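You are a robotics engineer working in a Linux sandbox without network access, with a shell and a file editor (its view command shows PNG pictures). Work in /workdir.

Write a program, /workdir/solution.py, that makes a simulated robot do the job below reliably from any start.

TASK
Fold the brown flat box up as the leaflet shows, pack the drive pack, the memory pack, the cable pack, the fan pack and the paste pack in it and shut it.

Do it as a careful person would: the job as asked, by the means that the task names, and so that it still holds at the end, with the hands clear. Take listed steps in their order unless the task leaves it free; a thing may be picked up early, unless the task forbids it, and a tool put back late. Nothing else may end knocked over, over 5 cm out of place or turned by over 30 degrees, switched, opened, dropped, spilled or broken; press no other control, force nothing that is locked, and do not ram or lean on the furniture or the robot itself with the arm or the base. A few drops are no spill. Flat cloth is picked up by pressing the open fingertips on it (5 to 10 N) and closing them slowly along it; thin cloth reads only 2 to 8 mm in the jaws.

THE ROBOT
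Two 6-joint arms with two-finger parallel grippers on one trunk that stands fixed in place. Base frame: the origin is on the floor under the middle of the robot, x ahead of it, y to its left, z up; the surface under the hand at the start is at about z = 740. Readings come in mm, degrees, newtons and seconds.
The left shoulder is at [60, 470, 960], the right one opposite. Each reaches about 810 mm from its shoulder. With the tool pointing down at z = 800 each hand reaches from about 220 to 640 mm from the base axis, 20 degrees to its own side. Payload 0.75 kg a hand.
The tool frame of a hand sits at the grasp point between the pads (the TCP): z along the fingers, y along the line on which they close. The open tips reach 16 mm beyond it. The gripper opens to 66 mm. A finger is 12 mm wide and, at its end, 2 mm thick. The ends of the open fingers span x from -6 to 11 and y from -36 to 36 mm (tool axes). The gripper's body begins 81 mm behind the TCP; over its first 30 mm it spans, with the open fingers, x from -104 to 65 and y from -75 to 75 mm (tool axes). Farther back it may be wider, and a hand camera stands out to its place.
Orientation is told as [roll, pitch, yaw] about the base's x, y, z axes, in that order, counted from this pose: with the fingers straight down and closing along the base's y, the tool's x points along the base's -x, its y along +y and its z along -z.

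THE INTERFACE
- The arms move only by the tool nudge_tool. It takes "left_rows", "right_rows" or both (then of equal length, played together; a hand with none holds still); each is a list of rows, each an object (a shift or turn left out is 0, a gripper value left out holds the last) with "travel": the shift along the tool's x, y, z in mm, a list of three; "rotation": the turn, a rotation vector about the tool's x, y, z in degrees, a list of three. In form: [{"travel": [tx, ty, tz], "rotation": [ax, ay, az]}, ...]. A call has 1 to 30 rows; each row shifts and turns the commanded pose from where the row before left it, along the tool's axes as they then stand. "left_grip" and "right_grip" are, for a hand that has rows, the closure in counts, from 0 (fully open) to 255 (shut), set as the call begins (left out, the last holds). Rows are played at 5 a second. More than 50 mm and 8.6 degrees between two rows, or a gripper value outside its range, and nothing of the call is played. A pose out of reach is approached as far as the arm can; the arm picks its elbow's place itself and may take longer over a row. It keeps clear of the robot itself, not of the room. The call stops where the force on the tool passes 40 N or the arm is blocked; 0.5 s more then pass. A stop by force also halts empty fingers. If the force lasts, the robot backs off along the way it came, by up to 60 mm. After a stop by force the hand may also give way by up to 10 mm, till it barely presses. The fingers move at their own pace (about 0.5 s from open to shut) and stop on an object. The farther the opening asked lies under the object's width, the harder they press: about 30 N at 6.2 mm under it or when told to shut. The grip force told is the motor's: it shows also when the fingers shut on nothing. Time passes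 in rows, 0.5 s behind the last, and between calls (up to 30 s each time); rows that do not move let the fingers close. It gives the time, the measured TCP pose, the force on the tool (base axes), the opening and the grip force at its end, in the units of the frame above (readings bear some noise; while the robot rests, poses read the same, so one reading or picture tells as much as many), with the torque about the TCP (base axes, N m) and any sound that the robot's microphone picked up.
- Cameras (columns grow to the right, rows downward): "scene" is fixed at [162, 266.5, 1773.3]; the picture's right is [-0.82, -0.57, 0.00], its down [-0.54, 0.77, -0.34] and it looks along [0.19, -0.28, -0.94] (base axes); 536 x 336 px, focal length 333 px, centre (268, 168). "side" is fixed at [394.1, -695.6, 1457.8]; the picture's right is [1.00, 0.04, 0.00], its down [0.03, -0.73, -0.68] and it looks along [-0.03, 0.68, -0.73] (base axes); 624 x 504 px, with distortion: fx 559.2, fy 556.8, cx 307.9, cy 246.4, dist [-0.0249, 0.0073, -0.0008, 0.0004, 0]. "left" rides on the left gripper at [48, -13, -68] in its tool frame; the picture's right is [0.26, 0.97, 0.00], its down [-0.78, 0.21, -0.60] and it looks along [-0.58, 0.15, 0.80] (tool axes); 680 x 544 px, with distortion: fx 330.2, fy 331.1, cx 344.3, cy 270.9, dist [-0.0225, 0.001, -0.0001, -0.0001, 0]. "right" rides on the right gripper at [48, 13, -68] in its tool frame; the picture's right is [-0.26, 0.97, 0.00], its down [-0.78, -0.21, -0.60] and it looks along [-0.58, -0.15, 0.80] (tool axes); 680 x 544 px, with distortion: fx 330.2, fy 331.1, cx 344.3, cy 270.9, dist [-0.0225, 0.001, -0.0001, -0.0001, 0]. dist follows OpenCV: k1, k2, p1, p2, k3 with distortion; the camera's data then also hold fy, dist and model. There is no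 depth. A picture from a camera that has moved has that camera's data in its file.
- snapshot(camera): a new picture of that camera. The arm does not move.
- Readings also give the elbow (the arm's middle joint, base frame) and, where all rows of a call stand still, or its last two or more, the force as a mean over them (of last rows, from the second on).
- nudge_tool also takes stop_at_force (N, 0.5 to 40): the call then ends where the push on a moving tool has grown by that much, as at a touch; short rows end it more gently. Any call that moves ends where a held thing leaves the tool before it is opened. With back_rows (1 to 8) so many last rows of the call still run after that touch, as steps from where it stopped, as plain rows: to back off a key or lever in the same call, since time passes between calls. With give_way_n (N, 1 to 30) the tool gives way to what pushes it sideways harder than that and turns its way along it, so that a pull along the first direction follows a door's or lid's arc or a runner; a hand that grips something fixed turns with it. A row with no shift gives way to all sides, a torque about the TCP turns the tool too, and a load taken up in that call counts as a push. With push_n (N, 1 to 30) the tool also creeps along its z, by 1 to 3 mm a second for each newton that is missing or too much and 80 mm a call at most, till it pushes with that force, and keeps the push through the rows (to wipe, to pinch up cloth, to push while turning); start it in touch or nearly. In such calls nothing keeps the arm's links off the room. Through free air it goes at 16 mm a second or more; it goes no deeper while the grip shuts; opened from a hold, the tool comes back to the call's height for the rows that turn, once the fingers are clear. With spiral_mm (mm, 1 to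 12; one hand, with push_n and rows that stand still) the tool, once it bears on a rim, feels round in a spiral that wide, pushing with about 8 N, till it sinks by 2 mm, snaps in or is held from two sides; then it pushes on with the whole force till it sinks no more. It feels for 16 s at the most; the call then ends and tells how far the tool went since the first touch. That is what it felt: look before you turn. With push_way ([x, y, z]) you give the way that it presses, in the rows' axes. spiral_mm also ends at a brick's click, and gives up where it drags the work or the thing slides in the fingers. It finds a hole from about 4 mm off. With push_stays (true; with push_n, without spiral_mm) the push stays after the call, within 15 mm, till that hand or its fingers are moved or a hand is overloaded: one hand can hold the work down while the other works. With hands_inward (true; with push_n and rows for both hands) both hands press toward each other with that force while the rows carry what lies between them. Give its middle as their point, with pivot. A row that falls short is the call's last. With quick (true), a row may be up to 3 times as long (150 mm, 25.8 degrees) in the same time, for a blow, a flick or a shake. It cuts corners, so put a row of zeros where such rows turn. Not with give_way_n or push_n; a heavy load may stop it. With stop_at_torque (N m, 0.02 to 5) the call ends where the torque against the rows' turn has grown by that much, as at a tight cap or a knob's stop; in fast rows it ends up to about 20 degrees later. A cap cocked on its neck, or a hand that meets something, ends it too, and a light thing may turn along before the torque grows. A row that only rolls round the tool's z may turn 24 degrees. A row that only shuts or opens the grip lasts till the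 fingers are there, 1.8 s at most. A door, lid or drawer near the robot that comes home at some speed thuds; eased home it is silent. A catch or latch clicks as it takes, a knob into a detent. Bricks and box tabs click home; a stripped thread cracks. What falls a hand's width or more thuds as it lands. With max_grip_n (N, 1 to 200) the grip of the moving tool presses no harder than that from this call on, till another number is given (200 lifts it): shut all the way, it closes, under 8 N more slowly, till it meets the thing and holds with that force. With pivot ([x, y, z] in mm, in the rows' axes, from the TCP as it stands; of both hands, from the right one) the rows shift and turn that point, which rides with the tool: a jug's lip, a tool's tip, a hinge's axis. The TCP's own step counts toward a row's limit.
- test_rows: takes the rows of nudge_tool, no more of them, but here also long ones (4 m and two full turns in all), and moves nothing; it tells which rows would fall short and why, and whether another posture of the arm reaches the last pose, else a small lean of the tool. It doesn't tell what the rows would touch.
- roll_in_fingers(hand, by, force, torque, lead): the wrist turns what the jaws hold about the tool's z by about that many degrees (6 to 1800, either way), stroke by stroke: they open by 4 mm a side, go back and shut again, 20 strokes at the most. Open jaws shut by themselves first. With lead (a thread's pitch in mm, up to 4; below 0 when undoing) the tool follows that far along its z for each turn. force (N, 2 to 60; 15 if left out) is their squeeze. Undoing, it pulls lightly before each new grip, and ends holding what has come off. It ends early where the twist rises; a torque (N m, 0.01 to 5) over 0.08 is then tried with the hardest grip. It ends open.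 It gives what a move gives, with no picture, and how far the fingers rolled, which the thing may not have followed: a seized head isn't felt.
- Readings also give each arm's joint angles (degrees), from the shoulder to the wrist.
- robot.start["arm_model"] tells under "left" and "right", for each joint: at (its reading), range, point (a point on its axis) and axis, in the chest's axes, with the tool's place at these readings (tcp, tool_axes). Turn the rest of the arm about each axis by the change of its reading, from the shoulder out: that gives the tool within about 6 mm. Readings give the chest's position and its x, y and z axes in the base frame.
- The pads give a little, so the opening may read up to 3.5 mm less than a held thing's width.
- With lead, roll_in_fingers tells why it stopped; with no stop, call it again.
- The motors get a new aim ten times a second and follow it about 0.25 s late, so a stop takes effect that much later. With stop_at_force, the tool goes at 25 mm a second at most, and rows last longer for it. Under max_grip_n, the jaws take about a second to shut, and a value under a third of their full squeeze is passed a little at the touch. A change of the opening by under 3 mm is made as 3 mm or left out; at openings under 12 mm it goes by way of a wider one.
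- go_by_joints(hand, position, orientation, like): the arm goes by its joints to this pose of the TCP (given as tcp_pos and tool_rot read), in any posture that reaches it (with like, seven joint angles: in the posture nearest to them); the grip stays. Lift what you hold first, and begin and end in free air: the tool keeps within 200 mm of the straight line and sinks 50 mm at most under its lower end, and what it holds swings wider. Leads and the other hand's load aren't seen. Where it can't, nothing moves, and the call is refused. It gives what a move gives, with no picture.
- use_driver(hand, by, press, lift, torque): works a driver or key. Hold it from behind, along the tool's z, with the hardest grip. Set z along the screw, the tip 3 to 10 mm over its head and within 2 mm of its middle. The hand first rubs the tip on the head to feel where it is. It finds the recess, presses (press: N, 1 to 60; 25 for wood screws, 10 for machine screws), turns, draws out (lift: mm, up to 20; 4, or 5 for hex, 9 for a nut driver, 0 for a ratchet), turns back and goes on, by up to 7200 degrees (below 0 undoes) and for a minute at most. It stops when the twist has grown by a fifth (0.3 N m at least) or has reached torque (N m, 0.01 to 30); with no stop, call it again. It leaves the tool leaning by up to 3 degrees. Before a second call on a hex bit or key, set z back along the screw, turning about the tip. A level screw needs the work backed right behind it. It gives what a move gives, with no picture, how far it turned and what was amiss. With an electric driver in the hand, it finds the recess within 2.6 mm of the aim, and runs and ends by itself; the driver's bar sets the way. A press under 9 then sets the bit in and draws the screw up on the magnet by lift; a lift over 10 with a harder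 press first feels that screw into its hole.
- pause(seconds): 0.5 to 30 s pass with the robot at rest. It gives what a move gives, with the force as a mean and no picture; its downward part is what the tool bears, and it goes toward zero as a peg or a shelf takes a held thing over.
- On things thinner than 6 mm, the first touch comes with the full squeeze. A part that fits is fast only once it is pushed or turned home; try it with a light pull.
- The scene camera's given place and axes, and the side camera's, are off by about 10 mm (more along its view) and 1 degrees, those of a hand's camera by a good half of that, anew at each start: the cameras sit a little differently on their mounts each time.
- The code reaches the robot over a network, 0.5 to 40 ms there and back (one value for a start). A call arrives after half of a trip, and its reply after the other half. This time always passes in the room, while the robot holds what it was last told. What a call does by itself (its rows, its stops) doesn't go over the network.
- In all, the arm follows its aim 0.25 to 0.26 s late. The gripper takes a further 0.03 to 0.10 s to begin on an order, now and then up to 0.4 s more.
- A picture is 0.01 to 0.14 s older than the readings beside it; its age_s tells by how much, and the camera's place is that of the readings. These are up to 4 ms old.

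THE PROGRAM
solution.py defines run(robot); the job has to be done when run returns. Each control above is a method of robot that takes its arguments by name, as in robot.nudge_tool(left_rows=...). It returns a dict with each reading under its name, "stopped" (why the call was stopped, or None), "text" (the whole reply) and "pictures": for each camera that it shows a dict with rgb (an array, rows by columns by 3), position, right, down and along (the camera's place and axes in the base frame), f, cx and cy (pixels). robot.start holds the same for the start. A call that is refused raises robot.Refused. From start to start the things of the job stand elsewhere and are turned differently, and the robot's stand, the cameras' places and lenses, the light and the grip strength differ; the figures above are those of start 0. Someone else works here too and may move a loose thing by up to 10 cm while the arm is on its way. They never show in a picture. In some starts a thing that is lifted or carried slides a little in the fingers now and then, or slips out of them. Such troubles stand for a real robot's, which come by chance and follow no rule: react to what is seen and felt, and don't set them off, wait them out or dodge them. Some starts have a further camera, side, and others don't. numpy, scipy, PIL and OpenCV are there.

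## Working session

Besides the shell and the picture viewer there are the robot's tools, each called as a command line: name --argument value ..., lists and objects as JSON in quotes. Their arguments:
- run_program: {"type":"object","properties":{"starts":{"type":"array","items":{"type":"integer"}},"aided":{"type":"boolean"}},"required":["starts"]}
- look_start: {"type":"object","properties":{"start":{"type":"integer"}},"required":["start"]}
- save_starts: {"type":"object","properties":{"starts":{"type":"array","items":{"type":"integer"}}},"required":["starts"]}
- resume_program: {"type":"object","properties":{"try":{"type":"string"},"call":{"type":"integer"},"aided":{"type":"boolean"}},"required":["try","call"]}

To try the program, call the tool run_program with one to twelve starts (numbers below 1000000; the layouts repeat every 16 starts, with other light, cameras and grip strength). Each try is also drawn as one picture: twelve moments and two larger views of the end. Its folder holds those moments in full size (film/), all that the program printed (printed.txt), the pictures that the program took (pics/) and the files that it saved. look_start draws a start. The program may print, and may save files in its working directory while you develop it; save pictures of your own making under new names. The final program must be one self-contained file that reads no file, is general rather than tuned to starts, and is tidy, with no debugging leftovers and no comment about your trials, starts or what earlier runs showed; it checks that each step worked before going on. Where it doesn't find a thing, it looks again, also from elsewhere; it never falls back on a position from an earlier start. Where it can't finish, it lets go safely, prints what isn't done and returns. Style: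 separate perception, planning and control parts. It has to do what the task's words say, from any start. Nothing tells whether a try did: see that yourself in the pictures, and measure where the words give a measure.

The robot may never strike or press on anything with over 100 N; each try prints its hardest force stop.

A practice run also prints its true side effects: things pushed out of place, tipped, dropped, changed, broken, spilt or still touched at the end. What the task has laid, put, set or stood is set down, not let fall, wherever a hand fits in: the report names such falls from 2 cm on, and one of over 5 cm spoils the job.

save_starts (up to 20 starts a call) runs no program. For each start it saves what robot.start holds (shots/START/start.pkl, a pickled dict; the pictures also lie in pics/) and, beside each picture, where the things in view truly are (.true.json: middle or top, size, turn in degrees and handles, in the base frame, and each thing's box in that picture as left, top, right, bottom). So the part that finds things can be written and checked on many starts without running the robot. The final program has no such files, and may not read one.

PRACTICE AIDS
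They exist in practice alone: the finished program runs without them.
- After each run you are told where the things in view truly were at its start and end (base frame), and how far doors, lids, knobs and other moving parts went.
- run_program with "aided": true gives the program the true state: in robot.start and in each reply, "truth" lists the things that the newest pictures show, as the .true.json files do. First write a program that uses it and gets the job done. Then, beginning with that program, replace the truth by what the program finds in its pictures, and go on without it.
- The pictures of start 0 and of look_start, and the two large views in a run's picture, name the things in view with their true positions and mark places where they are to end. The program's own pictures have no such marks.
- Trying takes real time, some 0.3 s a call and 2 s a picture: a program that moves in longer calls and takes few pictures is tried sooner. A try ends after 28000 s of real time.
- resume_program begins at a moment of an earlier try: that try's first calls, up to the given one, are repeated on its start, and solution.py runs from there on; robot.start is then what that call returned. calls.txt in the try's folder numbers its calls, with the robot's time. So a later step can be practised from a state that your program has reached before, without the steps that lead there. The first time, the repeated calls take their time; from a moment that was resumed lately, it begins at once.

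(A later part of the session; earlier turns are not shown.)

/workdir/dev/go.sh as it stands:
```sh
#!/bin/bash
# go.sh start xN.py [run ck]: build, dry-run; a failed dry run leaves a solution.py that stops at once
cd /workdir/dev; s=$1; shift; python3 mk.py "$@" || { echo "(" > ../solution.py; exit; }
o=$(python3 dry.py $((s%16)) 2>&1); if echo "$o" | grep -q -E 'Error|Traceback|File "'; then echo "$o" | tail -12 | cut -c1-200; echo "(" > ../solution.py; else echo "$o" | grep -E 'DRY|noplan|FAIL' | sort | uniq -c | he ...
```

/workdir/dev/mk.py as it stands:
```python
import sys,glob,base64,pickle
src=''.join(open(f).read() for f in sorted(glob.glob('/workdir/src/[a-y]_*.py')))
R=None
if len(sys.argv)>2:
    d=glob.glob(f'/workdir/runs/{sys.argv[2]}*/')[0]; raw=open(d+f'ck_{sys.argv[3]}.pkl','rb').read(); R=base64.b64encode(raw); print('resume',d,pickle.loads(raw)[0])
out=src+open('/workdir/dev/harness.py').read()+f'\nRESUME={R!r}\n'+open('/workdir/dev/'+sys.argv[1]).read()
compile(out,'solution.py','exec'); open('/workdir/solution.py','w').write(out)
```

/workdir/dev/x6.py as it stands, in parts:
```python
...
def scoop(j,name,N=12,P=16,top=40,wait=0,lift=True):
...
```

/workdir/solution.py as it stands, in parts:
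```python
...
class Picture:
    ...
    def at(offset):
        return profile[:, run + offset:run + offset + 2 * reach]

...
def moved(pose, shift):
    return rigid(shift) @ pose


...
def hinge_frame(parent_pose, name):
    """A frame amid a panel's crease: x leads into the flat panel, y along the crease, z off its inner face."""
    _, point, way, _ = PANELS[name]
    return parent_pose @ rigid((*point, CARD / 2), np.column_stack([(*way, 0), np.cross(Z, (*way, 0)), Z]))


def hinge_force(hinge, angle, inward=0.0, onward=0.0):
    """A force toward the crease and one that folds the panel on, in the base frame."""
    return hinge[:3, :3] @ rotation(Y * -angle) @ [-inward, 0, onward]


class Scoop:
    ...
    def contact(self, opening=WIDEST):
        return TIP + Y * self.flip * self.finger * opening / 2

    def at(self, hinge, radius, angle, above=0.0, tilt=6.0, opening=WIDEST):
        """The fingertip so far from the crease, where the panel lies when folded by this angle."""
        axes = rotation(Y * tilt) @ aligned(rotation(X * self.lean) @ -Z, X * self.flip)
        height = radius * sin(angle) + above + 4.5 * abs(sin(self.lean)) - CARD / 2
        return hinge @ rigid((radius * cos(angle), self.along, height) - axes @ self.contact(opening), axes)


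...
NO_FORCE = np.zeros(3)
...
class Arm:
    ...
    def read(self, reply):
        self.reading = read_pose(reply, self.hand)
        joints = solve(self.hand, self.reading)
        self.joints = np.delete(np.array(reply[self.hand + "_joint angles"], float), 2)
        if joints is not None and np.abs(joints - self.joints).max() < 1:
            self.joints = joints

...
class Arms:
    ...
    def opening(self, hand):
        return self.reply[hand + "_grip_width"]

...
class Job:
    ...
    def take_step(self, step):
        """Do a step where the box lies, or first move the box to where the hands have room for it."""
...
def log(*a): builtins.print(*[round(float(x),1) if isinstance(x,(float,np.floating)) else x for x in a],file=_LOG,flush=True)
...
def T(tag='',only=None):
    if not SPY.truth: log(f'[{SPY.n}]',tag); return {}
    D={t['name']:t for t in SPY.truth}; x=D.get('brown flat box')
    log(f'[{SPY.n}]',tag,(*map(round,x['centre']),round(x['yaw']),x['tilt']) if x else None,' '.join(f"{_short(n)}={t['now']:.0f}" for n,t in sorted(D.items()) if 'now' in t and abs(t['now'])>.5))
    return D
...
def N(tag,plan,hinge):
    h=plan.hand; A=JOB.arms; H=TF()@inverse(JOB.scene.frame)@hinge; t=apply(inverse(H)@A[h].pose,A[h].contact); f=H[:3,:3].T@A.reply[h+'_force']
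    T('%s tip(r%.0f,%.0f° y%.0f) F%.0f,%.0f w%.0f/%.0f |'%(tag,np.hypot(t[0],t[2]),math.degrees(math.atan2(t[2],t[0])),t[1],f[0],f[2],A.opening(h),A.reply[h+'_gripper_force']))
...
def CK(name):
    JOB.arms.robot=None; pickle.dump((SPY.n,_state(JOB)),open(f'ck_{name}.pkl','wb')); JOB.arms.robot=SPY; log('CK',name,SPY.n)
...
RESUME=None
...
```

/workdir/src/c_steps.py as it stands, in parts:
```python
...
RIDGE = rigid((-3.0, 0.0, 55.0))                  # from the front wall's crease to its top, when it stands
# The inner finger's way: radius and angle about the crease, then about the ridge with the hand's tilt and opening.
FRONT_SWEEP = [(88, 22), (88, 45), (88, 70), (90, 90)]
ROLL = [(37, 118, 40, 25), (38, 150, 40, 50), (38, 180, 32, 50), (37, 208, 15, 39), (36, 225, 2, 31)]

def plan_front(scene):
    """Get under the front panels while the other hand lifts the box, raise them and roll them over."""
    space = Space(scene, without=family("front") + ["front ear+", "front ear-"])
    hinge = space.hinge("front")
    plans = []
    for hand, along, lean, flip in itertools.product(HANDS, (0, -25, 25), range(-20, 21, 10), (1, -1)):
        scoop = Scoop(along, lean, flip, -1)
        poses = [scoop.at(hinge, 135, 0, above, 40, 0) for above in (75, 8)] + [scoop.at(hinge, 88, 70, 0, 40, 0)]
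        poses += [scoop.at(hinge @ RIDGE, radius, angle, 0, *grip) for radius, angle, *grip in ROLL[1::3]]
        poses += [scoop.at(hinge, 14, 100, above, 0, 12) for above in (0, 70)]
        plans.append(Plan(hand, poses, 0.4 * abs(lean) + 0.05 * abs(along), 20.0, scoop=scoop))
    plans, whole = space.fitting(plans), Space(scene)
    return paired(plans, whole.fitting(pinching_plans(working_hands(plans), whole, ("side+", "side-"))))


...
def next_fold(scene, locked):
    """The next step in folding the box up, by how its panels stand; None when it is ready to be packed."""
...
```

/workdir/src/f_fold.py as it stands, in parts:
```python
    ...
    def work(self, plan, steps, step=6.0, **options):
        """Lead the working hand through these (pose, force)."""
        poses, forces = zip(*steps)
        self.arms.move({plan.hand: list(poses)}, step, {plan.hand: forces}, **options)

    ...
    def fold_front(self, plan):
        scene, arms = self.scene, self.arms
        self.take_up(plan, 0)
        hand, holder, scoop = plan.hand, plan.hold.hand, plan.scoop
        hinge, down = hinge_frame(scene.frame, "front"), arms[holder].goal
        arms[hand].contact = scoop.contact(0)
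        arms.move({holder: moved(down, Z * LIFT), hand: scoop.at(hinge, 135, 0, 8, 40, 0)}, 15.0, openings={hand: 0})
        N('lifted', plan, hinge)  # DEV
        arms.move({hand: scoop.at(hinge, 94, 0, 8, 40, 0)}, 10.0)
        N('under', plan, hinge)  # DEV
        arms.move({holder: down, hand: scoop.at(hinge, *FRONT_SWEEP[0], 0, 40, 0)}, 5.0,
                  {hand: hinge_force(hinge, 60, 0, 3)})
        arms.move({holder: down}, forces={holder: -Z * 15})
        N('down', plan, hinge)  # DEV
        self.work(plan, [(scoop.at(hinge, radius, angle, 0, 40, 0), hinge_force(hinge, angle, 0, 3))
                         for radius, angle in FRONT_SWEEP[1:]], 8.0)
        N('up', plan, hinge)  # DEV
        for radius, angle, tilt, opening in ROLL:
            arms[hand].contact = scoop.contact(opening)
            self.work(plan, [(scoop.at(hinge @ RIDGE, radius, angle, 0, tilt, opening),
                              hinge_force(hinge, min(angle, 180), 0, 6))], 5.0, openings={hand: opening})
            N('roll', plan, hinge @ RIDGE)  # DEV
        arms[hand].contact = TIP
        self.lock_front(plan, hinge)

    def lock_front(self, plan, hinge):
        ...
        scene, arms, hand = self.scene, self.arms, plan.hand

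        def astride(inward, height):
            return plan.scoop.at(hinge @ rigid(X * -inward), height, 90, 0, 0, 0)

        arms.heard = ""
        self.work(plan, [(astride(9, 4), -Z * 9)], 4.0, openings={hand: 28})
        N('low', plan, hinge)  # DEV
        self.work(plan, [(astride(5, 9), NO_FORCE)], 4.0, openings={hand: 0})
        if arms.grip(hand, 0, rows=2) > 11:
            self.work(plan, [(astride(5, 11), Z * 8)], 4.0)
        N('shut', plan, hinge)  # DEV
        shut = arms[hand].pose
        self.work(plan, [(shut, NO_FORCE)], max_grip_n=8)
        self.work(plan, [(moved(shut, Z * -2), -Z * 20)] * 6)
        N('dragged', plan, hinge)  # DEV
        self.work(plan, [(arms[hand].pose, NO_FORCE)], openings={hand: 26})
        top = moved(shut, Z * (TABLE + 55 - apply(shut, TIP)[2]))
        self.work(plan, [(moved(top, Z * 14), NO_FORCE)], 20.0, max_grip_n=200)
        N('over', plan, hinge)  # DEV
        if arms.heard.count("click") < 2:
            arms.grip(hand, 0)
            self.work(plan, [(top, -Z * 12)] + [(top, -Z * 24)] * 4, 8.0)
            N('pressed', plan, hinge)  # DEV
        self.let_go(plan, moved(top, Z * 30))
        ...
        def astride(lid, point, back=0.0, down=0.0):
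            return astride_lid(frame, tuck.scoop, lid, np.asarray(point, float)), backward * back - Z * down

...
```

```bash
cd /workdir
cat > dev/lg.sh <<'E'
#!/bin/bash
# lg.sh [n] [pattern]: the log of the newest n runs, shortened
for d in $(ls -dt /workdir/runs/*/ | head -${1:-1} | sort); do echo "== $(basename $d)"; grep -E "${2:-.}" $d/log.txt | grep -v -E "${3:-est-true|^CK|holding}" | sed -E "s/; the commanded pose is now the measured one//; s/\(the readings are from after the stop\)//; s/, 74[123], /,/; s/ (bwall|lid|[-+]wing|back)=-?[12]( |$)/ /g; s/  +/ /g" | cut -c1-${W:-170}; done
E
for s in 1 3 4; do grep -B1 -m1 'rolling the front wall worth' runs/054_start$s/log.txt | head -1; done
python3 - <<'E'
s=open('/workdir/src/c_steps.py').read()
s=s.replace("ROLL = [(37, 118, 40, 25), (38, 150, 40, 50), (38, 180, 32, 50), (37, 208, 15, 39), (36, 225, 2, 31)]",
"ROLL = [(37, 118, 40, 25, 6), (29, 146, 40, 44, 9), (21, 172, 32, 44, 14), (25, 192, 24, 42, 12), (37, 208, 15, 39, 6),\n        (36, 225, 2, 31, 6)]")
s=s.replace("for radius, angle, *grip in ROLL[1::3]]","for radius, angle, *grip, _ in ROLL[1::4]]")
s=s.replace("with the hand's tilt and opening.","with the hand's tilt, opening and push.")
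open('/workdir/src/c_steps.py','w').write(s)
s=open('/workdir/src/f_fold.py').read()
s=s.replace('''        for radius, angle, tilt, opening in ROLL:
            arms[hand].contact = scoop.contact(opening)
            self.work(plan, [(scoop.at(hinge @ RIDGE, radius, angle, 0, tilt, opening),
                              hinge_force(hinge, min(angle, 180), 0, 6))], 5.0, openings={hand: opening})
            N('roll', plan, hinge @ RIDGE)  # DEV
''','''        for radius, angle, tilt, opening, push in ROLL:
            arms[hand].contact = scoop.contact(opening)
            hinge = moved(hinge_frame(scene.frame, "front"), (arms[holder].pose - held)[:3, 3] * [1, 1, 0])
            self.work(plan, [(scoop.at(hinge @ RIDGE, radius, angle, 0, tilt, opening),
                              hinge_force(hinge, min(angle + 10, 180), 0, push))], 5.0, openings={hand: opening})
            N('roll %s' % (arms[holder].pose - held)[:2, 3], plan, hinge_frame(scene.frame, "front") @ RIDGE)  # DEV
''')
s=s.replace('''        hinge, down = hinge_frame(scene.frame, "front"), arms[holder].goal
''','''        hinge, down, held = hinge_frame(scene.frame, "front"), arms[holder].goal, arms[holder].pose
''')
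s=s.replace('''        self.work(plan, [(shut, NO_FORCE)], max_grip_n=8)
        self.work(plan, [(moved(shut, Z * -2), -Z * 20)] * 6)
        N('dragged', plan, hinge)  # DEV
''','''        self.work(plan, [(shut, NO_FORCE)], max_grip_n=16)
        for newtons in (12, 20, 26):
            self.work(plan, [(moved(shut, Z * -2), -Z * newtons)] * 4)
            N('dragged', plan, hinge)  # DEV
''')
s=s.replace("self.work(plan, [(astride(5, 9), NO_FORCE)], 4.0, openings={hand: 0})","self.work(plan, [(astride(7, 11), NO_FORCE)], 4.0)\n        self.work(plan, [(astride(5, 12), Z * 3)], 4.0, openings={hand: 0})")
s=s.replace("self.work(plan, [(astride(5, 11), Z * 8)], 4.0)","self.work(plan, [(astride(5, 13), Z * 9)], 4.0)")
open('/workdir/src/f_fold.py','w').write(s)
E
cat > dev/y2.py <<'E'
def main(j):
    step=next_fold(j.scene,j.locked); j.take_step(step); T('end %s'%j.locked)
E
```

```text
CK 09 240
CK 13 284
CK 09 209
```

```bash
cd /workdir && grep -n -A1 "^ROLL" src/c_steps.py | cut -c1-200 && cat dev/y2.py && grep -c "dragged" src/f_fold.py && dev/go.sh 4 y2.py 054_start4 09 && ls runs | tail -5
```

```text
89:ROLL = [(37, 118, 40, 25, 6), (29, 146, 40, 44, 9), (21, 172, 32, 44, 14), (25, 192, 24, 42, 12), (37, 208, 15, 39, 6),
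90-        (36, 225, 2, 31, 6)]
def main(j):
    step=next_fold(j.scene,j.locked); j.take_step(step); T('end %s'%j.locked)
1
resume /workdir/runs/054_start4/ 209
built
051_start1
052_start1
054_start1
054_start3
054_start4
```

resume_program --try "054_start4" --call 209 --aided true

```text
start 4: the program ran to its end; ended at 405 s after 33 calls; force stops 1, the hardest at 40 N; side effects: flat box front is still touched; flat box roll is still touched; flat box inner is still touched; picture: runs/055_start4/film.png
truly, at the start (base frame, mm): brown flat box middle [464.0, -95.0, 741.0], turned -5.0 degrees; drive pack middle [498.0, 401.0, 748.0], turned -138.0 degrees; brown flat box inside top [464.0, -94.0, 743.0], turned -5.0 degrees; memory pack middle [316.0, 278.0, 748.0], turned -121.0 degrees; cable pack middle [511.0, -416.0, 749.0], turned 41.0 degrees; fan pack middle [403.0, -420.0, 749.0], turned 151.0 degrees; paste pack middle [371.0, 415.0, 749.0], turned 127.0 degrees; brown flat box left front ear middle [326.0, -195.0, 741.0], turned to -0.0 degrees (shut 90.0, open 0.0); brown flat box left side middle [336.0, -83.0, 741.0], turned to 0.0 degrees (shut 90.0, open 0.0); brown flat box left lid wing middle [368.0, 139.0, 741.0], turned to 0.0 degrees (shut 90.0, open 0.0); brown flat box left back ear middle [347.0, 29.0, 741.0], turned to 0.0 degrees (shut 90.0, open 0.0); brown flat box front wall middle [453.0, -208.0, 741.0], turned to -0.0 degrees (shut 90.0, open 0.0); brown flat box wall top middle [450.0, -238.0, 741.0], turned to -0.0 degrees (shut 90.0, open 0.0); brown flat box inner wall middle [448.0, -267.0, 741.0], turned to -0.0 degrees (shut 90.0, open 0.0); brown flat box back wall middle [475.0, 17.0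, 741.0], turned to -0.0 degrees (shut 90.0, open 0.0); brown flat box lid middle [485.0, 125.0, 741.0], turned to 0.0 degrees (shut 90.0, open 0.0)
truly, at the end (base frame, mm): brown flat box middle [407.0, -52.0, 754.0], turned 6.0 degrees; drive pack middle [498.0, 401.0, 748.0], turned -138.0 degrees; brown flat box inside top [406.0, -51.0, 755.0], turned 6.0 degrees; memory pack middle [324.0, 501.0, 748.0], turned -83.0 degrees; cable pack middle [511.0, -416.0, 749.0], turned 41.0 degrees; fan pack middle [403.0, -420.0, 749.0], turned 151.0 degrees; paste pack middle [371.0, 415.0, 749.0], turned 127.0 degrees; brown flat box front wall middle [417.0, -145.0, 790.0], turned to 67.3 degrees (shut 90.0, open 0.0); brown flat box inner wall middle [415.0, -125.0, 820.0], turned to 91.0 degrees (shut 90.0, open 0.0); brown flat box left back ear middle [323.0, 23.0, 773.0], turned to 94.7 degrees (shut 90.0, open 0.0); brown flat box wall top middle [418.0, -152.0, 819.0], turned to 20.3 degrees (shut 90.0, open 0.0); brown flat box right front ear middle [490.0, -124.0, 793.0], turned to 86.0 degrees (shut 90.0, open 0.0); brown flat box left side middle [303.0, -61.0, 781.0], turned to 84.4 degrees (shut 90.0, open 0.0); brown flat box left front ear middle [341.0, -140.0, 794.0], turned to 87.9 degrees (shut 90.0, open 0.0); brown flat box back wall middle [394.0, 60.0, 742.0], turned to 5.8 degrees (shut 90.0, open 0.0); brown flat box right side middle [510.0, -37.0, 780.0], turned to 84.3 degrees (shut 90.0, open 0.0)
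truly, parts that move: brown flat box left front ear turns from 90 (shut) to 0 (open) degrees: -0 at the start, -17.7 to 150.2 on the way, 87.9 at the end; brown flat box left side turns from 90 (shut) to 0 (open) degrees: 0 at the start, 0 to 141.1 on the way, 84.4 at the end; brown flat box left lid wing turns from 90 (shut) to 0 (open) degrees: 0 at the start, 0 to 0 on the way, 0 at the end; brown flat box left back ear turns from 90 (shut) to 0 (open) degrees: 0 at the start, -13.3 to 162.4 on the way, 94.7 at the end; brown flat box front wall turns from 90 (shut) to 0 (open) degrees: -0 at the start, -0 to 90.8 on the way, 67.3 at the end; brown flat box wall top turns from 90 (shut) to 0 (open) degrees: -0 at the start, -0 to 40.7 on the way, 20.3 at the end; brown flat box inner wall turns from 90 (shut) to 0 (open) degrees: -0 at the start, -0 to 129.3 on the way, 91 at the end; brown flat box back wall turns from 90 (shut) to 0 (open) degrees: -0 at the start, -0 to 15.1 on the way, 5.8 at the end
```

```bash
cd /workdir; dev/lg.sh 1 | sed -E 's/ [-+]bear=[0-9]+//g'
```

```text
== 055_start4
>> rolling the front wall worth 35.8
right room 20.0 pen 1.2 hold side- 18.5 1.5
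[216] lifted tip(r135,3° y25) F1,2 w0/17 | (416, -48, 766, 5, 12) -fear=88 -side=76 +fear=83
[217] under tip(r110,2° y26) F6,3 w0/17 | (416, -44, 765, 6, 12) fwall=1 -fear=88 -side=76 +fear=83
[219] down tip(r104,18° y26) F5,-5 w0/17 | (416, -41,7, 0) fwall=15 innerwall=10 -fear=88 -side=88 +fear=83 walltop=11
[220] up tip(r87,87° y18) F4,3 w0/17 | (417, -41,7, 0) fwall=86 innerwall=6 -fear=89 -side=88 +fear=89 +side=79 walltop=7
[221] roll [-2.3 1.2] tip(r32,113° y20) F6,5 w25/0 | (417, -41,7, 0) fwall=91 innerwall=13 -fear=97 -side=87 +fear=93 +side=79 walltop=20
[222] roll [-1.9 1.2] tip(r27,149° y14) F0,11 w46/3 | (418, -40,8, 0) fwall=91 innerwall=24 -fear=98 -side=87 +fear=97 +side=80 walltop=41
[223] roll [-1.9 1.1] tip(r20,-169° y14) F-3,11 w46/5 | (418, -40,8, 0) fwall=88 innerwall=80 -fear=89 -side=87 +fear=89 +side=81 walltop=30
[224] roll [-1.7 1.1] tip(r23,-158° y16) F2,16 w44/3 | (417, -40,7, 0) fwall=90 innerwall=89 -fear=90 -side=87 +fear=92 +side=82 walltop=29
[225] roll [-1.8 1.1] tip(r36,-147° y17) F2,9 w39/2 | (417, -40,7, 0) fwall=90 innerwall=96 -fear=90 -side=87 +fear=92 +side=83 walltop=31
[226] roll [-1.7 1.1] tip(r36,-132° y16) F3,11 w32/3 | (418, -40,7, 0) fwall=89 innerwall=105 -fear=90 -side=87 +fear=89 +side=84 walltop=35
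[227] low tip(r10,178° y19) F4,13 w29/4 | (417, -43,6, 0) fwall=89 innerwall=113 -fear=90 -side=87 +fear=90 +side=86 walltop=41
[231] shut tip(r9,142° y18) F-7,-12 w24/20 | (416, -45, 745, 5, 2) fwall=90 innerwall=123 -fear=90 -side=87 +fear=90 +side=87 walltop=35
[233] dragged tip(r8,175° y17) F3,16 w24/14 | (415, -47,5, 0) fwall=90 innerwall=124 -fear=90 -side=87 +fear=90 +side=87 walltop=35
[234] dragged tip(r8,176° y17) F0,22 w24/14 | (415, -47,5, 0) fwall=90 innerwall=124 -fear=90 -side=87 +fear=90 +side=87 walltop=35
[235] dragged tip(r8,177° y18) F-3,28 w24/14 | (415, -47,5, 0) fwall=90 innerwall=124 -fear=90 -side=87 +fear=90 +side=87 walltop=35
[237] over tip(r35,105° y13) F-12,-21 w29/9 | (411, -50, 767, 4, 14) bwall=6 fwall=90 innerwall=123 -fear=90 -side=92 +fear=90 +side=87 walltop=30
[239] pressed tip(r22,111° y16) F-3,1 w26/22 | (410, -54, 757, 1, 9) bwall=3 fwall=90 innerwall=128 -fear=90 -side=92 +fear=90 +side=87 walltop=28
 !! 242 ['stopped in row 1 (right hand): the force on the tool passed its limit at 40 N ']
n lock_front
 self.let_go(plan, moved(top, Z * 30))
 ~~~~~~~~~~~^^^^^^^^^^^^^^^^^^^^^^^^^^
 File "solution.py", line 1934, in let_go
 self.lift_off(plan.hold.hand, plan.hold.wall and PINCH)
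 ~~~~~~~~~~~~~^^^^^^^^^^^^^^^^^^^^^^^^^^^^^^^^^^^^^^^^^^
 File "solution.py", line 1928, in lift_off
 self.arms.grip(hand, opening)
 ~~~~~~~~~~~~~~^^^^^^^^^^^^^^^
 File "solution.py", line 1784, in grip
 self.play({hand: [self[hand].aim] * rows}, {hand: opening}, max_grip_n=squeeze)
 ~~~~~~~~~^^^^^^^^^^^^^^^^^^^^^^^^^^^^^^^^^^^^^^^^^^^^^^^^^^^^^^^^^^^^^^^^^^^^^^
 File "solution.py", line 1726, in play
 raise Failed(f"the arms were stopped ({stopped or 'out of reach'})")
<run_path>.Failed: the arms were stopped (stopped in row 1 (right hand): the force on the tool passed its limit at 40 N )
```

```bash
cd /workdir && grep -E 'walltop' runs/037_start1/log.txt | head -9 | sed -E 's/ (bwall|[-+]bear|[-+]wing|lid)=-?[0-9]+//g' | cut -c1-170; grep -E "over|ear tip|done" runs/03[23]*/log.txt | cut -d: -f2- | sed -E 's/ (bwall|[-+]wing|lid)=-?[0-9]+//g' | cut -c1-150 | head -16; ls runs/055_start4/pics | tail -5; ls runs/055_start4/film
```

```text
[177] down tip(r100,20° y32) F5,-5 w0/26 | (417, -28, 742, 1, 0) fwall=16 innerwall=9 -fear=84 -side=88 +fear=77 walltop=10
[178] up tip(r98,42° y31) F3,-4 w0/26 | (417, -28, 742, 1, 0) fwall=34 innerwall=11 -fear=84 -side=88 +fear=77 walltop=12
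[179] up tip(r90,67° y24) F1,-5 w0/25 | (417, -28, 742, 1, 0) fwall=61 innerwall=7 -fear=86 -side=87 +fear=81 +side=76 walltop=8
[180] up tip(r89,87° y22) F5,2 w0/26 | (417, -28, 741, 1, 0) fwall=82 innerwall=6 -fear=89 -side=87 +fear=87 +side=75 walltop=7
[181] roll tip(r34,113° y22) F7,6 w25/0 | (417, -28, 741, 1, 0) fwall=91 innerwall=12 -fear=90 -side=87 +fear=93 +side=75 walltop=14
[182] roll tip(r36,147° y20) F4,8 w50/2 | (419, -26, 741, 2, 0) fwall=91 innerwall=14 -fear=93 -side=87 +fear=100 +side=77 walltop=43
[183] roll tip(r36,-180° y19) F1,7 w51/2 | (419, -26, 741, 2, 0) fwall=89 innerwall=15 -fear=90 -side=88 +fear=104 +side=87 walltop=77
[185] roll tip(r33,-156° y21) F5,7 w40/1 | (419, -26, 741, 2, 0) fwall=88 innerwall=35 -fear=90 -side=88 +fear=90 +side=88 walltop=85
[187] roll tip(r33,-146° y20) F5,6 w30/1 | (419, -27, 741, 2, 0) fwall=88 innerwall=39 -fear=89 -side=89 +fear=89 +side=89 walltop=91
[47] tip done (395, -73, 741, -15, 0) fwall=1 -bear=1 -side=23 +bear=-1 +side=48
[60] over tip(r40,134° y4) F10,0 w66/0 | (394, -73, 741, -15, 0) -bear=1 -side=23 +bear=-4 +fear=-4 +side=137
[73] over tip(r37,131° y-56) F15,13 w66/1 | (395, -74, 741, -16, 0) -bear=-6 -fear=-6 -side=138 +bear=-1 +side=79
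[100] ear tip(r38,134° y-17) F9,-8 w0/23 | (415, -34, 742, -1, 0) -bear=145 -fear=-1 -side=86
[107] done (414, -35, 741, -1, 0) -bear=84 -fear=-1 -side=80 +bear=-1
[120] ear tip(r35,127° y15) F8,9 w0/23 | (416, -35, 741, -1, 0) -bear=84 +bear=139 +fear=-1 +side=87
[127] done (416, -36, 742, -1, 0) -bear=84 +bear=81 +fear=-1 +side=80
[137] ear tip(r48,139° y16) F5,-6 w0/25 | (416, -37, 741, -1, 0) -bear=84 -fear=144 -side=86 +fear=-1 +side=79
[144] done (415, -36, 741, -1, 0) -bear=84 -fear=84 -side=80 +bear=81 +fear=-1
[157] ear tip(r47,128° y-16) F7,8 w0/25 | (416, -35, 741, -1, 0) -fear=84 -side=80 +bear=68 +fear=133 +side=86
[164] done (414, -35, 741, -1, 0) -bear=84 -fear=84 +bear=68 +fear=77 +side=80
[195] done (415, -30, 741, 0, 0) fwall=50 innerwall=51 -bear=84 -fear=84 -side=80 +fear=79 +side=80 walltop=46
243_left.png
244_right.json
244_right.png
247_right.json
247_right.png
00_0s.png
01_19s.png
02_64s.png
03_88s.png
04_108s.png
05_132s.png
06_162s.png
07_205s.png
08_252s.png
09_320s.png
10_362s.png
11_405s.png
```

```bash
cd /workdir; ls; ls src dev; wc -l src/*
```

```text
__pycache__
dev
pics
runs
shots
solution.py
src
start0
t1.py
t2.py
t3.py
t4.py
t5.py
t6.py
t7.py
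v
dev:
calfit.pkl
calfit.py
calmodel.py
cam.py
dry.py
dyn.py
e1.py
e2.py
e3.py
e4.py
e5.py
e6.py
e7.py
e8.py
f1.py
f2.py
f3.py
fing.py
fing2.py
fl.pkl
fm.py
go.sh
hand.py
harness.py
kin.py
last.sh
lg.sh
lib0.py
mk.py
mk.sh
mont.py
mos.py
pl.py
t1.py
t_cal.py
top.py
tp.py
x1.py
x10.py
x11.py
x12.py
x13.py
x14.py
x15.py
x16.py
x17.py
x18.py
x19.py
x2.py
x3.py
x4.py
x5.py
x6.py
x7.py
x8.py
x9.py
xc.py
y1.py
y2.py

src:
a_geom.py
b_see.py
b_see2.py
c_plan.py
c_steps.py
d_move.py
e_job.py
f_fold.py
g_pack.py
   277 src/a_geom.py
   356 src/b_see.py
   142 src/b_see2.py
   264 src/c_plan.py
   545 src/c_steps.py
   201 src/d_move.py
    96 src/e_job.py
   366 src/f_fold.py
   198 src/g_pack.py
  2445 total
```

```bash
cd /workdir; cat src/a_geom.py
```

```text
"""Fold a flat mailer box, put five packs into it and shut it, with two soft arms.

Lengths are in mm and angles in degrees; poses are 4 x 4 matrices in the base frame.
"""
import collections
import contextlib
import copy
import functools
import itertools
import math
import operator
import re

import cv2
import numpy as np
from scipy.ndimage import map_coordinates
from scipy.optimize import least_squares
from scipy.spatial import cKDTree
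from scipy.spatial.distance import cdist
from scipy.spatial.transform import Rotation

TABLE = 740.0
HANDS = ("left", "right")
X, Y, Z = np.eye(3)
by_score = operator.itemgetter(0)


class Failed(Exception):
    """A step went wrong; it may be tried again."""


class GivenUp(Exception):
    """A step went wrong too often."""


# ============================================================ geometry

def sin(angle):
    return math.sin(math.radians(angle))


def cos(angle):
    return math.cos(math.radians(angle))


def wrap(angle, period=360.0):
    return (angle + period / 2) % period - period / 2


def unit(vector):
    vector = np.asarray(vector, float)
    return vector / np.linalg.norm(vector, axis=-1, keepdims=True)


def rigid(position=(0, 0, 0), axes=None):
    pose = np.eye(4)
    pose[:3, 3] = position
    if axes is not None:
        pose[:3, :3] = axes
    return pose


def rotation(vector):
    """The matrix of a rotation vector given in degrees."""
    return cv2.Rodrigues(np.radians(np.asarray(vector, float)))[0]


def rotation_vector(matrix):
    return np.degrees(Rotation.from_matrix(matrix).as_rotvec())


def turn(axis, angle, about=(0, 0, 0)):
    axes = rotation(unit(axis) * angle)
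    return rigid(about - axes @ np.asarray(about, float), axes)


def nudged(pose, change):
    """The pose shifted and turned by a six-vector given in its own axes."""
    return pose @ rigid(change[:3], rotation(change[3:]))


def apply(pose, points):
    return np.asarray(points, float) @ pose[:3, :3].T + pose[:3, 3]


def inverse(pose):
    return rigid(-pose[:3, :3].T @ pose[:3, 3], pose[:3, :3].T)


def between(start, end, share):
    swing = rotation_vector(start[:3, :3].T @ end[:3, :3])
    return rigid(start[:3, 3] + share * (end[:3, 3] - start[:3, 3]), start[:3, :3] @ rotation(share * swing))


def apart(first, second):
    """Distance and angle between two poses."""
    swing = rotation_vector(first[:3, :3].T @ second[:3, :3])
    return np.linalg.norm(first[:3, 3] - second[:3, 3]), np.linalg.norm(swing)


def aligned(along, across):
    """Axes whose z is `along` and whose y lies toward `across`."""
    z = unit(along)
    y = unit(across - z * np.dot(across, z))
    return np.column_stack([np.cross(y, z), y, z])


# ============================================================ the arms

SHOULDER = {"left": np.array([60.0, 470.0, 960.0]), "right": np.array([60.0, -470.0, 960.0])}
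MIRROR = {"left": -1.0, "right": 1.0}
UPPER_ARM = np.array([60.0, 0.0, 300.0])
FOREARM = 300.0
WRIST_TO_TCP = 199.7
JOINT_RANGE = np.array([[-172, -101, 8, -170, 8, -170], [172, 68, 172, 170, 121, 170]], float)
JOINT_STIFFNESS = np.radians([75.0, 265.0, 227.0, 78.0, 80.0, 20.0])       # N m per degree
TOOL_AT_ZERO = np.diag([-1.0, 1.0, -1.0])
TIP = np.array([4.0, 0.0, 16.0])                  # between the fingertips, in the tool frame
WIDEST = 66.0


def forward(hand, joints):
    """The tool's pose, and each joint's axis with a point on it."""
    sign = MIRROR[hand]
    waist = rotation(Z * sign * joints[0])
    upper = waist @ rotation(Y * joints[1])
    fore = upper @ rotation(Y * joints[2])
    rolled = fore @ rotation(Z * sign * joints[3])
    tool = rolled @ rotation(Y * joints[4]) @ rotation(Z * sign * joints[5])
    elbow = SHOULDER[hand] + upper @ UPPER_ARM
    wrist = elbow + FOREARM * fore[:, 2]
    axes = np.array([sign * Z, waist[:, 1], waist[:, 1], sign * fore[:, 2], rolled[:, 1], sign * tool[:, 2]])
    points = np.array([SHOULDER[hand], SHOULDER[hand], elbow, wrist, wrist, wrist])
    return rigid(wrist + WRIST_TO_TCP * tool[:, 2], tool), axes, points


def solve(hand, pose):
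    """The joint angles that give this pose of the tool, or None where it is too far."""
    reach = pose[:3, 3] - WRIST_TO_TCP * pose[:3, 2] - SHOULDER[hand]
    span, upper = np.linalg.norm(reach), np.linalg.norm(UPPER_ARM)
    if not 20 < span < upper + FOREARM - 0.2:
        return None
    heading = math.degrees(math.atan2(reach[1], reach[0]))
    slope = math.degrees(math.acos(reach[2] / span))
    at_shoulder = math.acos((upper ** 2 + span ** 2 - FOREARM ** 2) / (2 * upper * span))
    at_wrist = math.acos((FOREARM ** 2 + span ** 2 - upper ** 2) / (2 * FOREARM * span))
    shoulder = slope - math.degrees(at_shoulder + math.atan2(UPPER_ARM[0], UPPER_ARM[2]))
    dip = slope + math.degrees(at_wrist)
    rest = (rotation(Z * heading) @ rotation(Y * dip)).T @ pose[:3, :3]
    first, pitch, last = np.degrees([math.atan2(rest[1, 2], rest[0, 2]), math.acos(np.clip(rest[2, 2], -1, 1)),
                                     math.atan2(rest[2, 1], -rest[2, 0])])
    sign = MIRROR[hand]
    return np.array([sign * heading, shoulder, dip - shoulder, sign * first, pitch, sign * last])


def joint_load(hand, joints, force, point):
    """The joint torques (N m) with which the tool exerts this force at this point of its frame."""
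    pose, axes, points = forward(hand, joints)
    return np.cross(axes, apply(pose, point) - points) @ force / 1000


def read_pose(reply, hand):
    axes = Rotation.from_euler("xyz", reply[hand + "_tool_rot"], degrees=True).as_matrix()
    return rigid(reply[hand + "_tcp_pos"], axes @ TOOL_AT_ZERO)


# ============================================================ the box
# Its frame lies under the middle of the floor: u runs across, v toward the lid, z up.
# Panels with a + or - in their name lie on that side of u.

CARD = 3.0
SIDE_U, WALL_V, EAR_V, WING_U = 101.5, 86.5, 83.0, 96.0
RIDGE_V, INNER_V, LID_V, FLAP_V = 140.0, 146.5, 140.0, 302.4
LENGTH = {"side": 52.0, "wing": 46.5, "flap": 43.6, "front": 53.5}      # from a panel's crease to its edge
HALF_WIDTH = {"side": 70.0, "wing": 35.0, "flap": 70.0, "front": 80.0}  # how far from its middle it is worked


def box_panels():
    """Each panel's parent, a point on its crease, the way it leads from there, and its flat outline."""
    def both_ways(half):
        return half + [(-u, v) for u, v in reversed(half)]

    panels = {
        "floor": (None, (0, 0), (0, 1), both_ways([(SIDE_U, -WALL_V), (SIDE_U, WALL_V)])),
        "front": ("floor", (0, -WALL_V), (0, -1), both_ways([(102, -RIDGE_V), (102, -WALL_V)])),
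        "ridge": ("front", (0, -RIDGE_V), (0, -1), both_ways([(98.5, -INNER_V), (98.5, -RIDGE_V)])),
        "inner": ("ridge", (0, -INNER_V), (0, -1), both_ways([(96.5, -198), (98.5, -INNER_V)])),
        "back": ("floor", (0, WALL_V), (0, 1), both_ways([(102, WALL_V), (102, LID_V)])),
        "lid": ("back", (0, LID_V), (0, 1), both_ways([(98, LID_V), (99, FLAP_V)])),
        "flap": ("lid", (0, FLAP_V), (0, 1), both_ways([(94, FLAP_V), (82, 346)])),
    }
    for mark, s in (("+", 1), ("-", -1)):
        def placed(outline, along=1):
            return [(s * u, along * v) for u, v in outline][::s * along]

        ear = [(104, EAR_V), (152.5, EAR_V), (152.5, 123), (143, 143), (104, 143)]
        wing = [(WING_U, 145), (108.5, 148), (122, 160), (142.5, 193), (142.5, 280), (WING_U, 298.5)]
        side = [(SIDE_U, -EAR_V), (153.5, -EAR_V), (153.5, EAR_V), (SIDE_U, EAR_V)]
        panels["side" + mark] = ("floor", (s * SIDE_U, 0), (s, 0), placed(side))
        panels["front ear" + mark] = ("side" + mark, (s * 128, -EAR_V), (0, -1), placed(ear, -1))
        panels["back ear" + mark] = ("side" + mark, (s * 128, EAR_V), (0, 1), placed(ear))
        panels["wing" + mark] = ("lid", (s * WING_U, 236), (s, 0), placed(wing))
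    return panels


PANELS = box_panels()
CREASES = list(PANELS)[1:]
SIDES = ("side+", "side-")
# How the creases stand once the front wall's tabs are home, and once the lid is shut.
LOCKED = {"front": 90, "ridge": 79, "inner": 101, "side+": 89, "side-": 89, "front ear+": 90, "front ear-": 90}
SHUT = {"back": 89, "lid": 92, "flap": 87}


def kind(name):
    return name.rstrip("+-")


def twin(name):
    return kind(name) + ("-" if name.endswith("+") else "+")


def family(name):
    """A panel and all that hang on it."""
    return [name] + [kin for child in CREASES if PANELS[child][0] == name for kin in family(child)]


def crease_line(name):
    """A point on a panel's crease and the axis about which it folds, as the blank lies flat."""
    _, point, way, _ = PANELS[name]
    return np.array([*point, CARD / 2]), np.cross([*way, 0], Z)


def fold(frame, angles):
    """For each panel the pose that carries it from its place in the flat blank to where it stands."""
    poses = {"floor": frame}
    for name in CREASES:
        point, axis = crease_line(name)
        poses[name] = poses[PANELS[name][0]] @ turn(axis, angles[name], point)
    return poses


def box_frame(x, y, yaw):
    return rigid((x, y, TABLE), rotation(Z * yaw))


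def heading_of(frame):
    return math.degrees(math.atan2(frame[1, 0], frame[0, 0]))


def slab(name):
    """The corners of a panel, lower face first."""
    return np.array([(u, v, z) for z in (0, CARD) for u, v in PANELS[name][3]], float)


SLABS = {name: slab(name) for name in PANELS}


# ============================================================ the packs and the leaflet
# A pack's frame lies under its middle, with x across it. The leaflet's lies amid its foot, with y along that.

PACKS = {"drive": (46.0, 90.0, 17.0), "memory": (40.0, 82.0, 16.0), "cable": (42.0, 78.0, 18.0),
         "fan": (52.0, 52.0, 18.0), "paste": (24.0, 96.0, 18.0)}
# Where each is to lie in the box, with room for the fingers between them and for the lid's wings and flap.
SLOTS = {"drive": (-54.0, -23.0, 0.0), "memory": (2.0, -26.0, 0.0), "cable": (56.0, -28.0, 0.0),
         "fan": (51.0, 45.0, 0.0), "paste": (-32.0, 48.0, 90.0)}
LEAFLET = np.array([(share * 144, y, share * 260) for share in np.linspace(0, 1, 16) for y in np.linspace(-210, 210, 22)])


def pack_points(name):
    """Points all over the top of a pack."""
    width, length, height = PACKS[name]
    return np.array([(x, y, height) for x in np.linspace(-width, width, 5) / 2 for y in np.linspace(-length, length, 9) / 2])


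def slot(frame, name):
    u, v, yaw = SLOTS[name]
    return frame @ rigid((u, v, CARD), rotation(Z * yaw))
```

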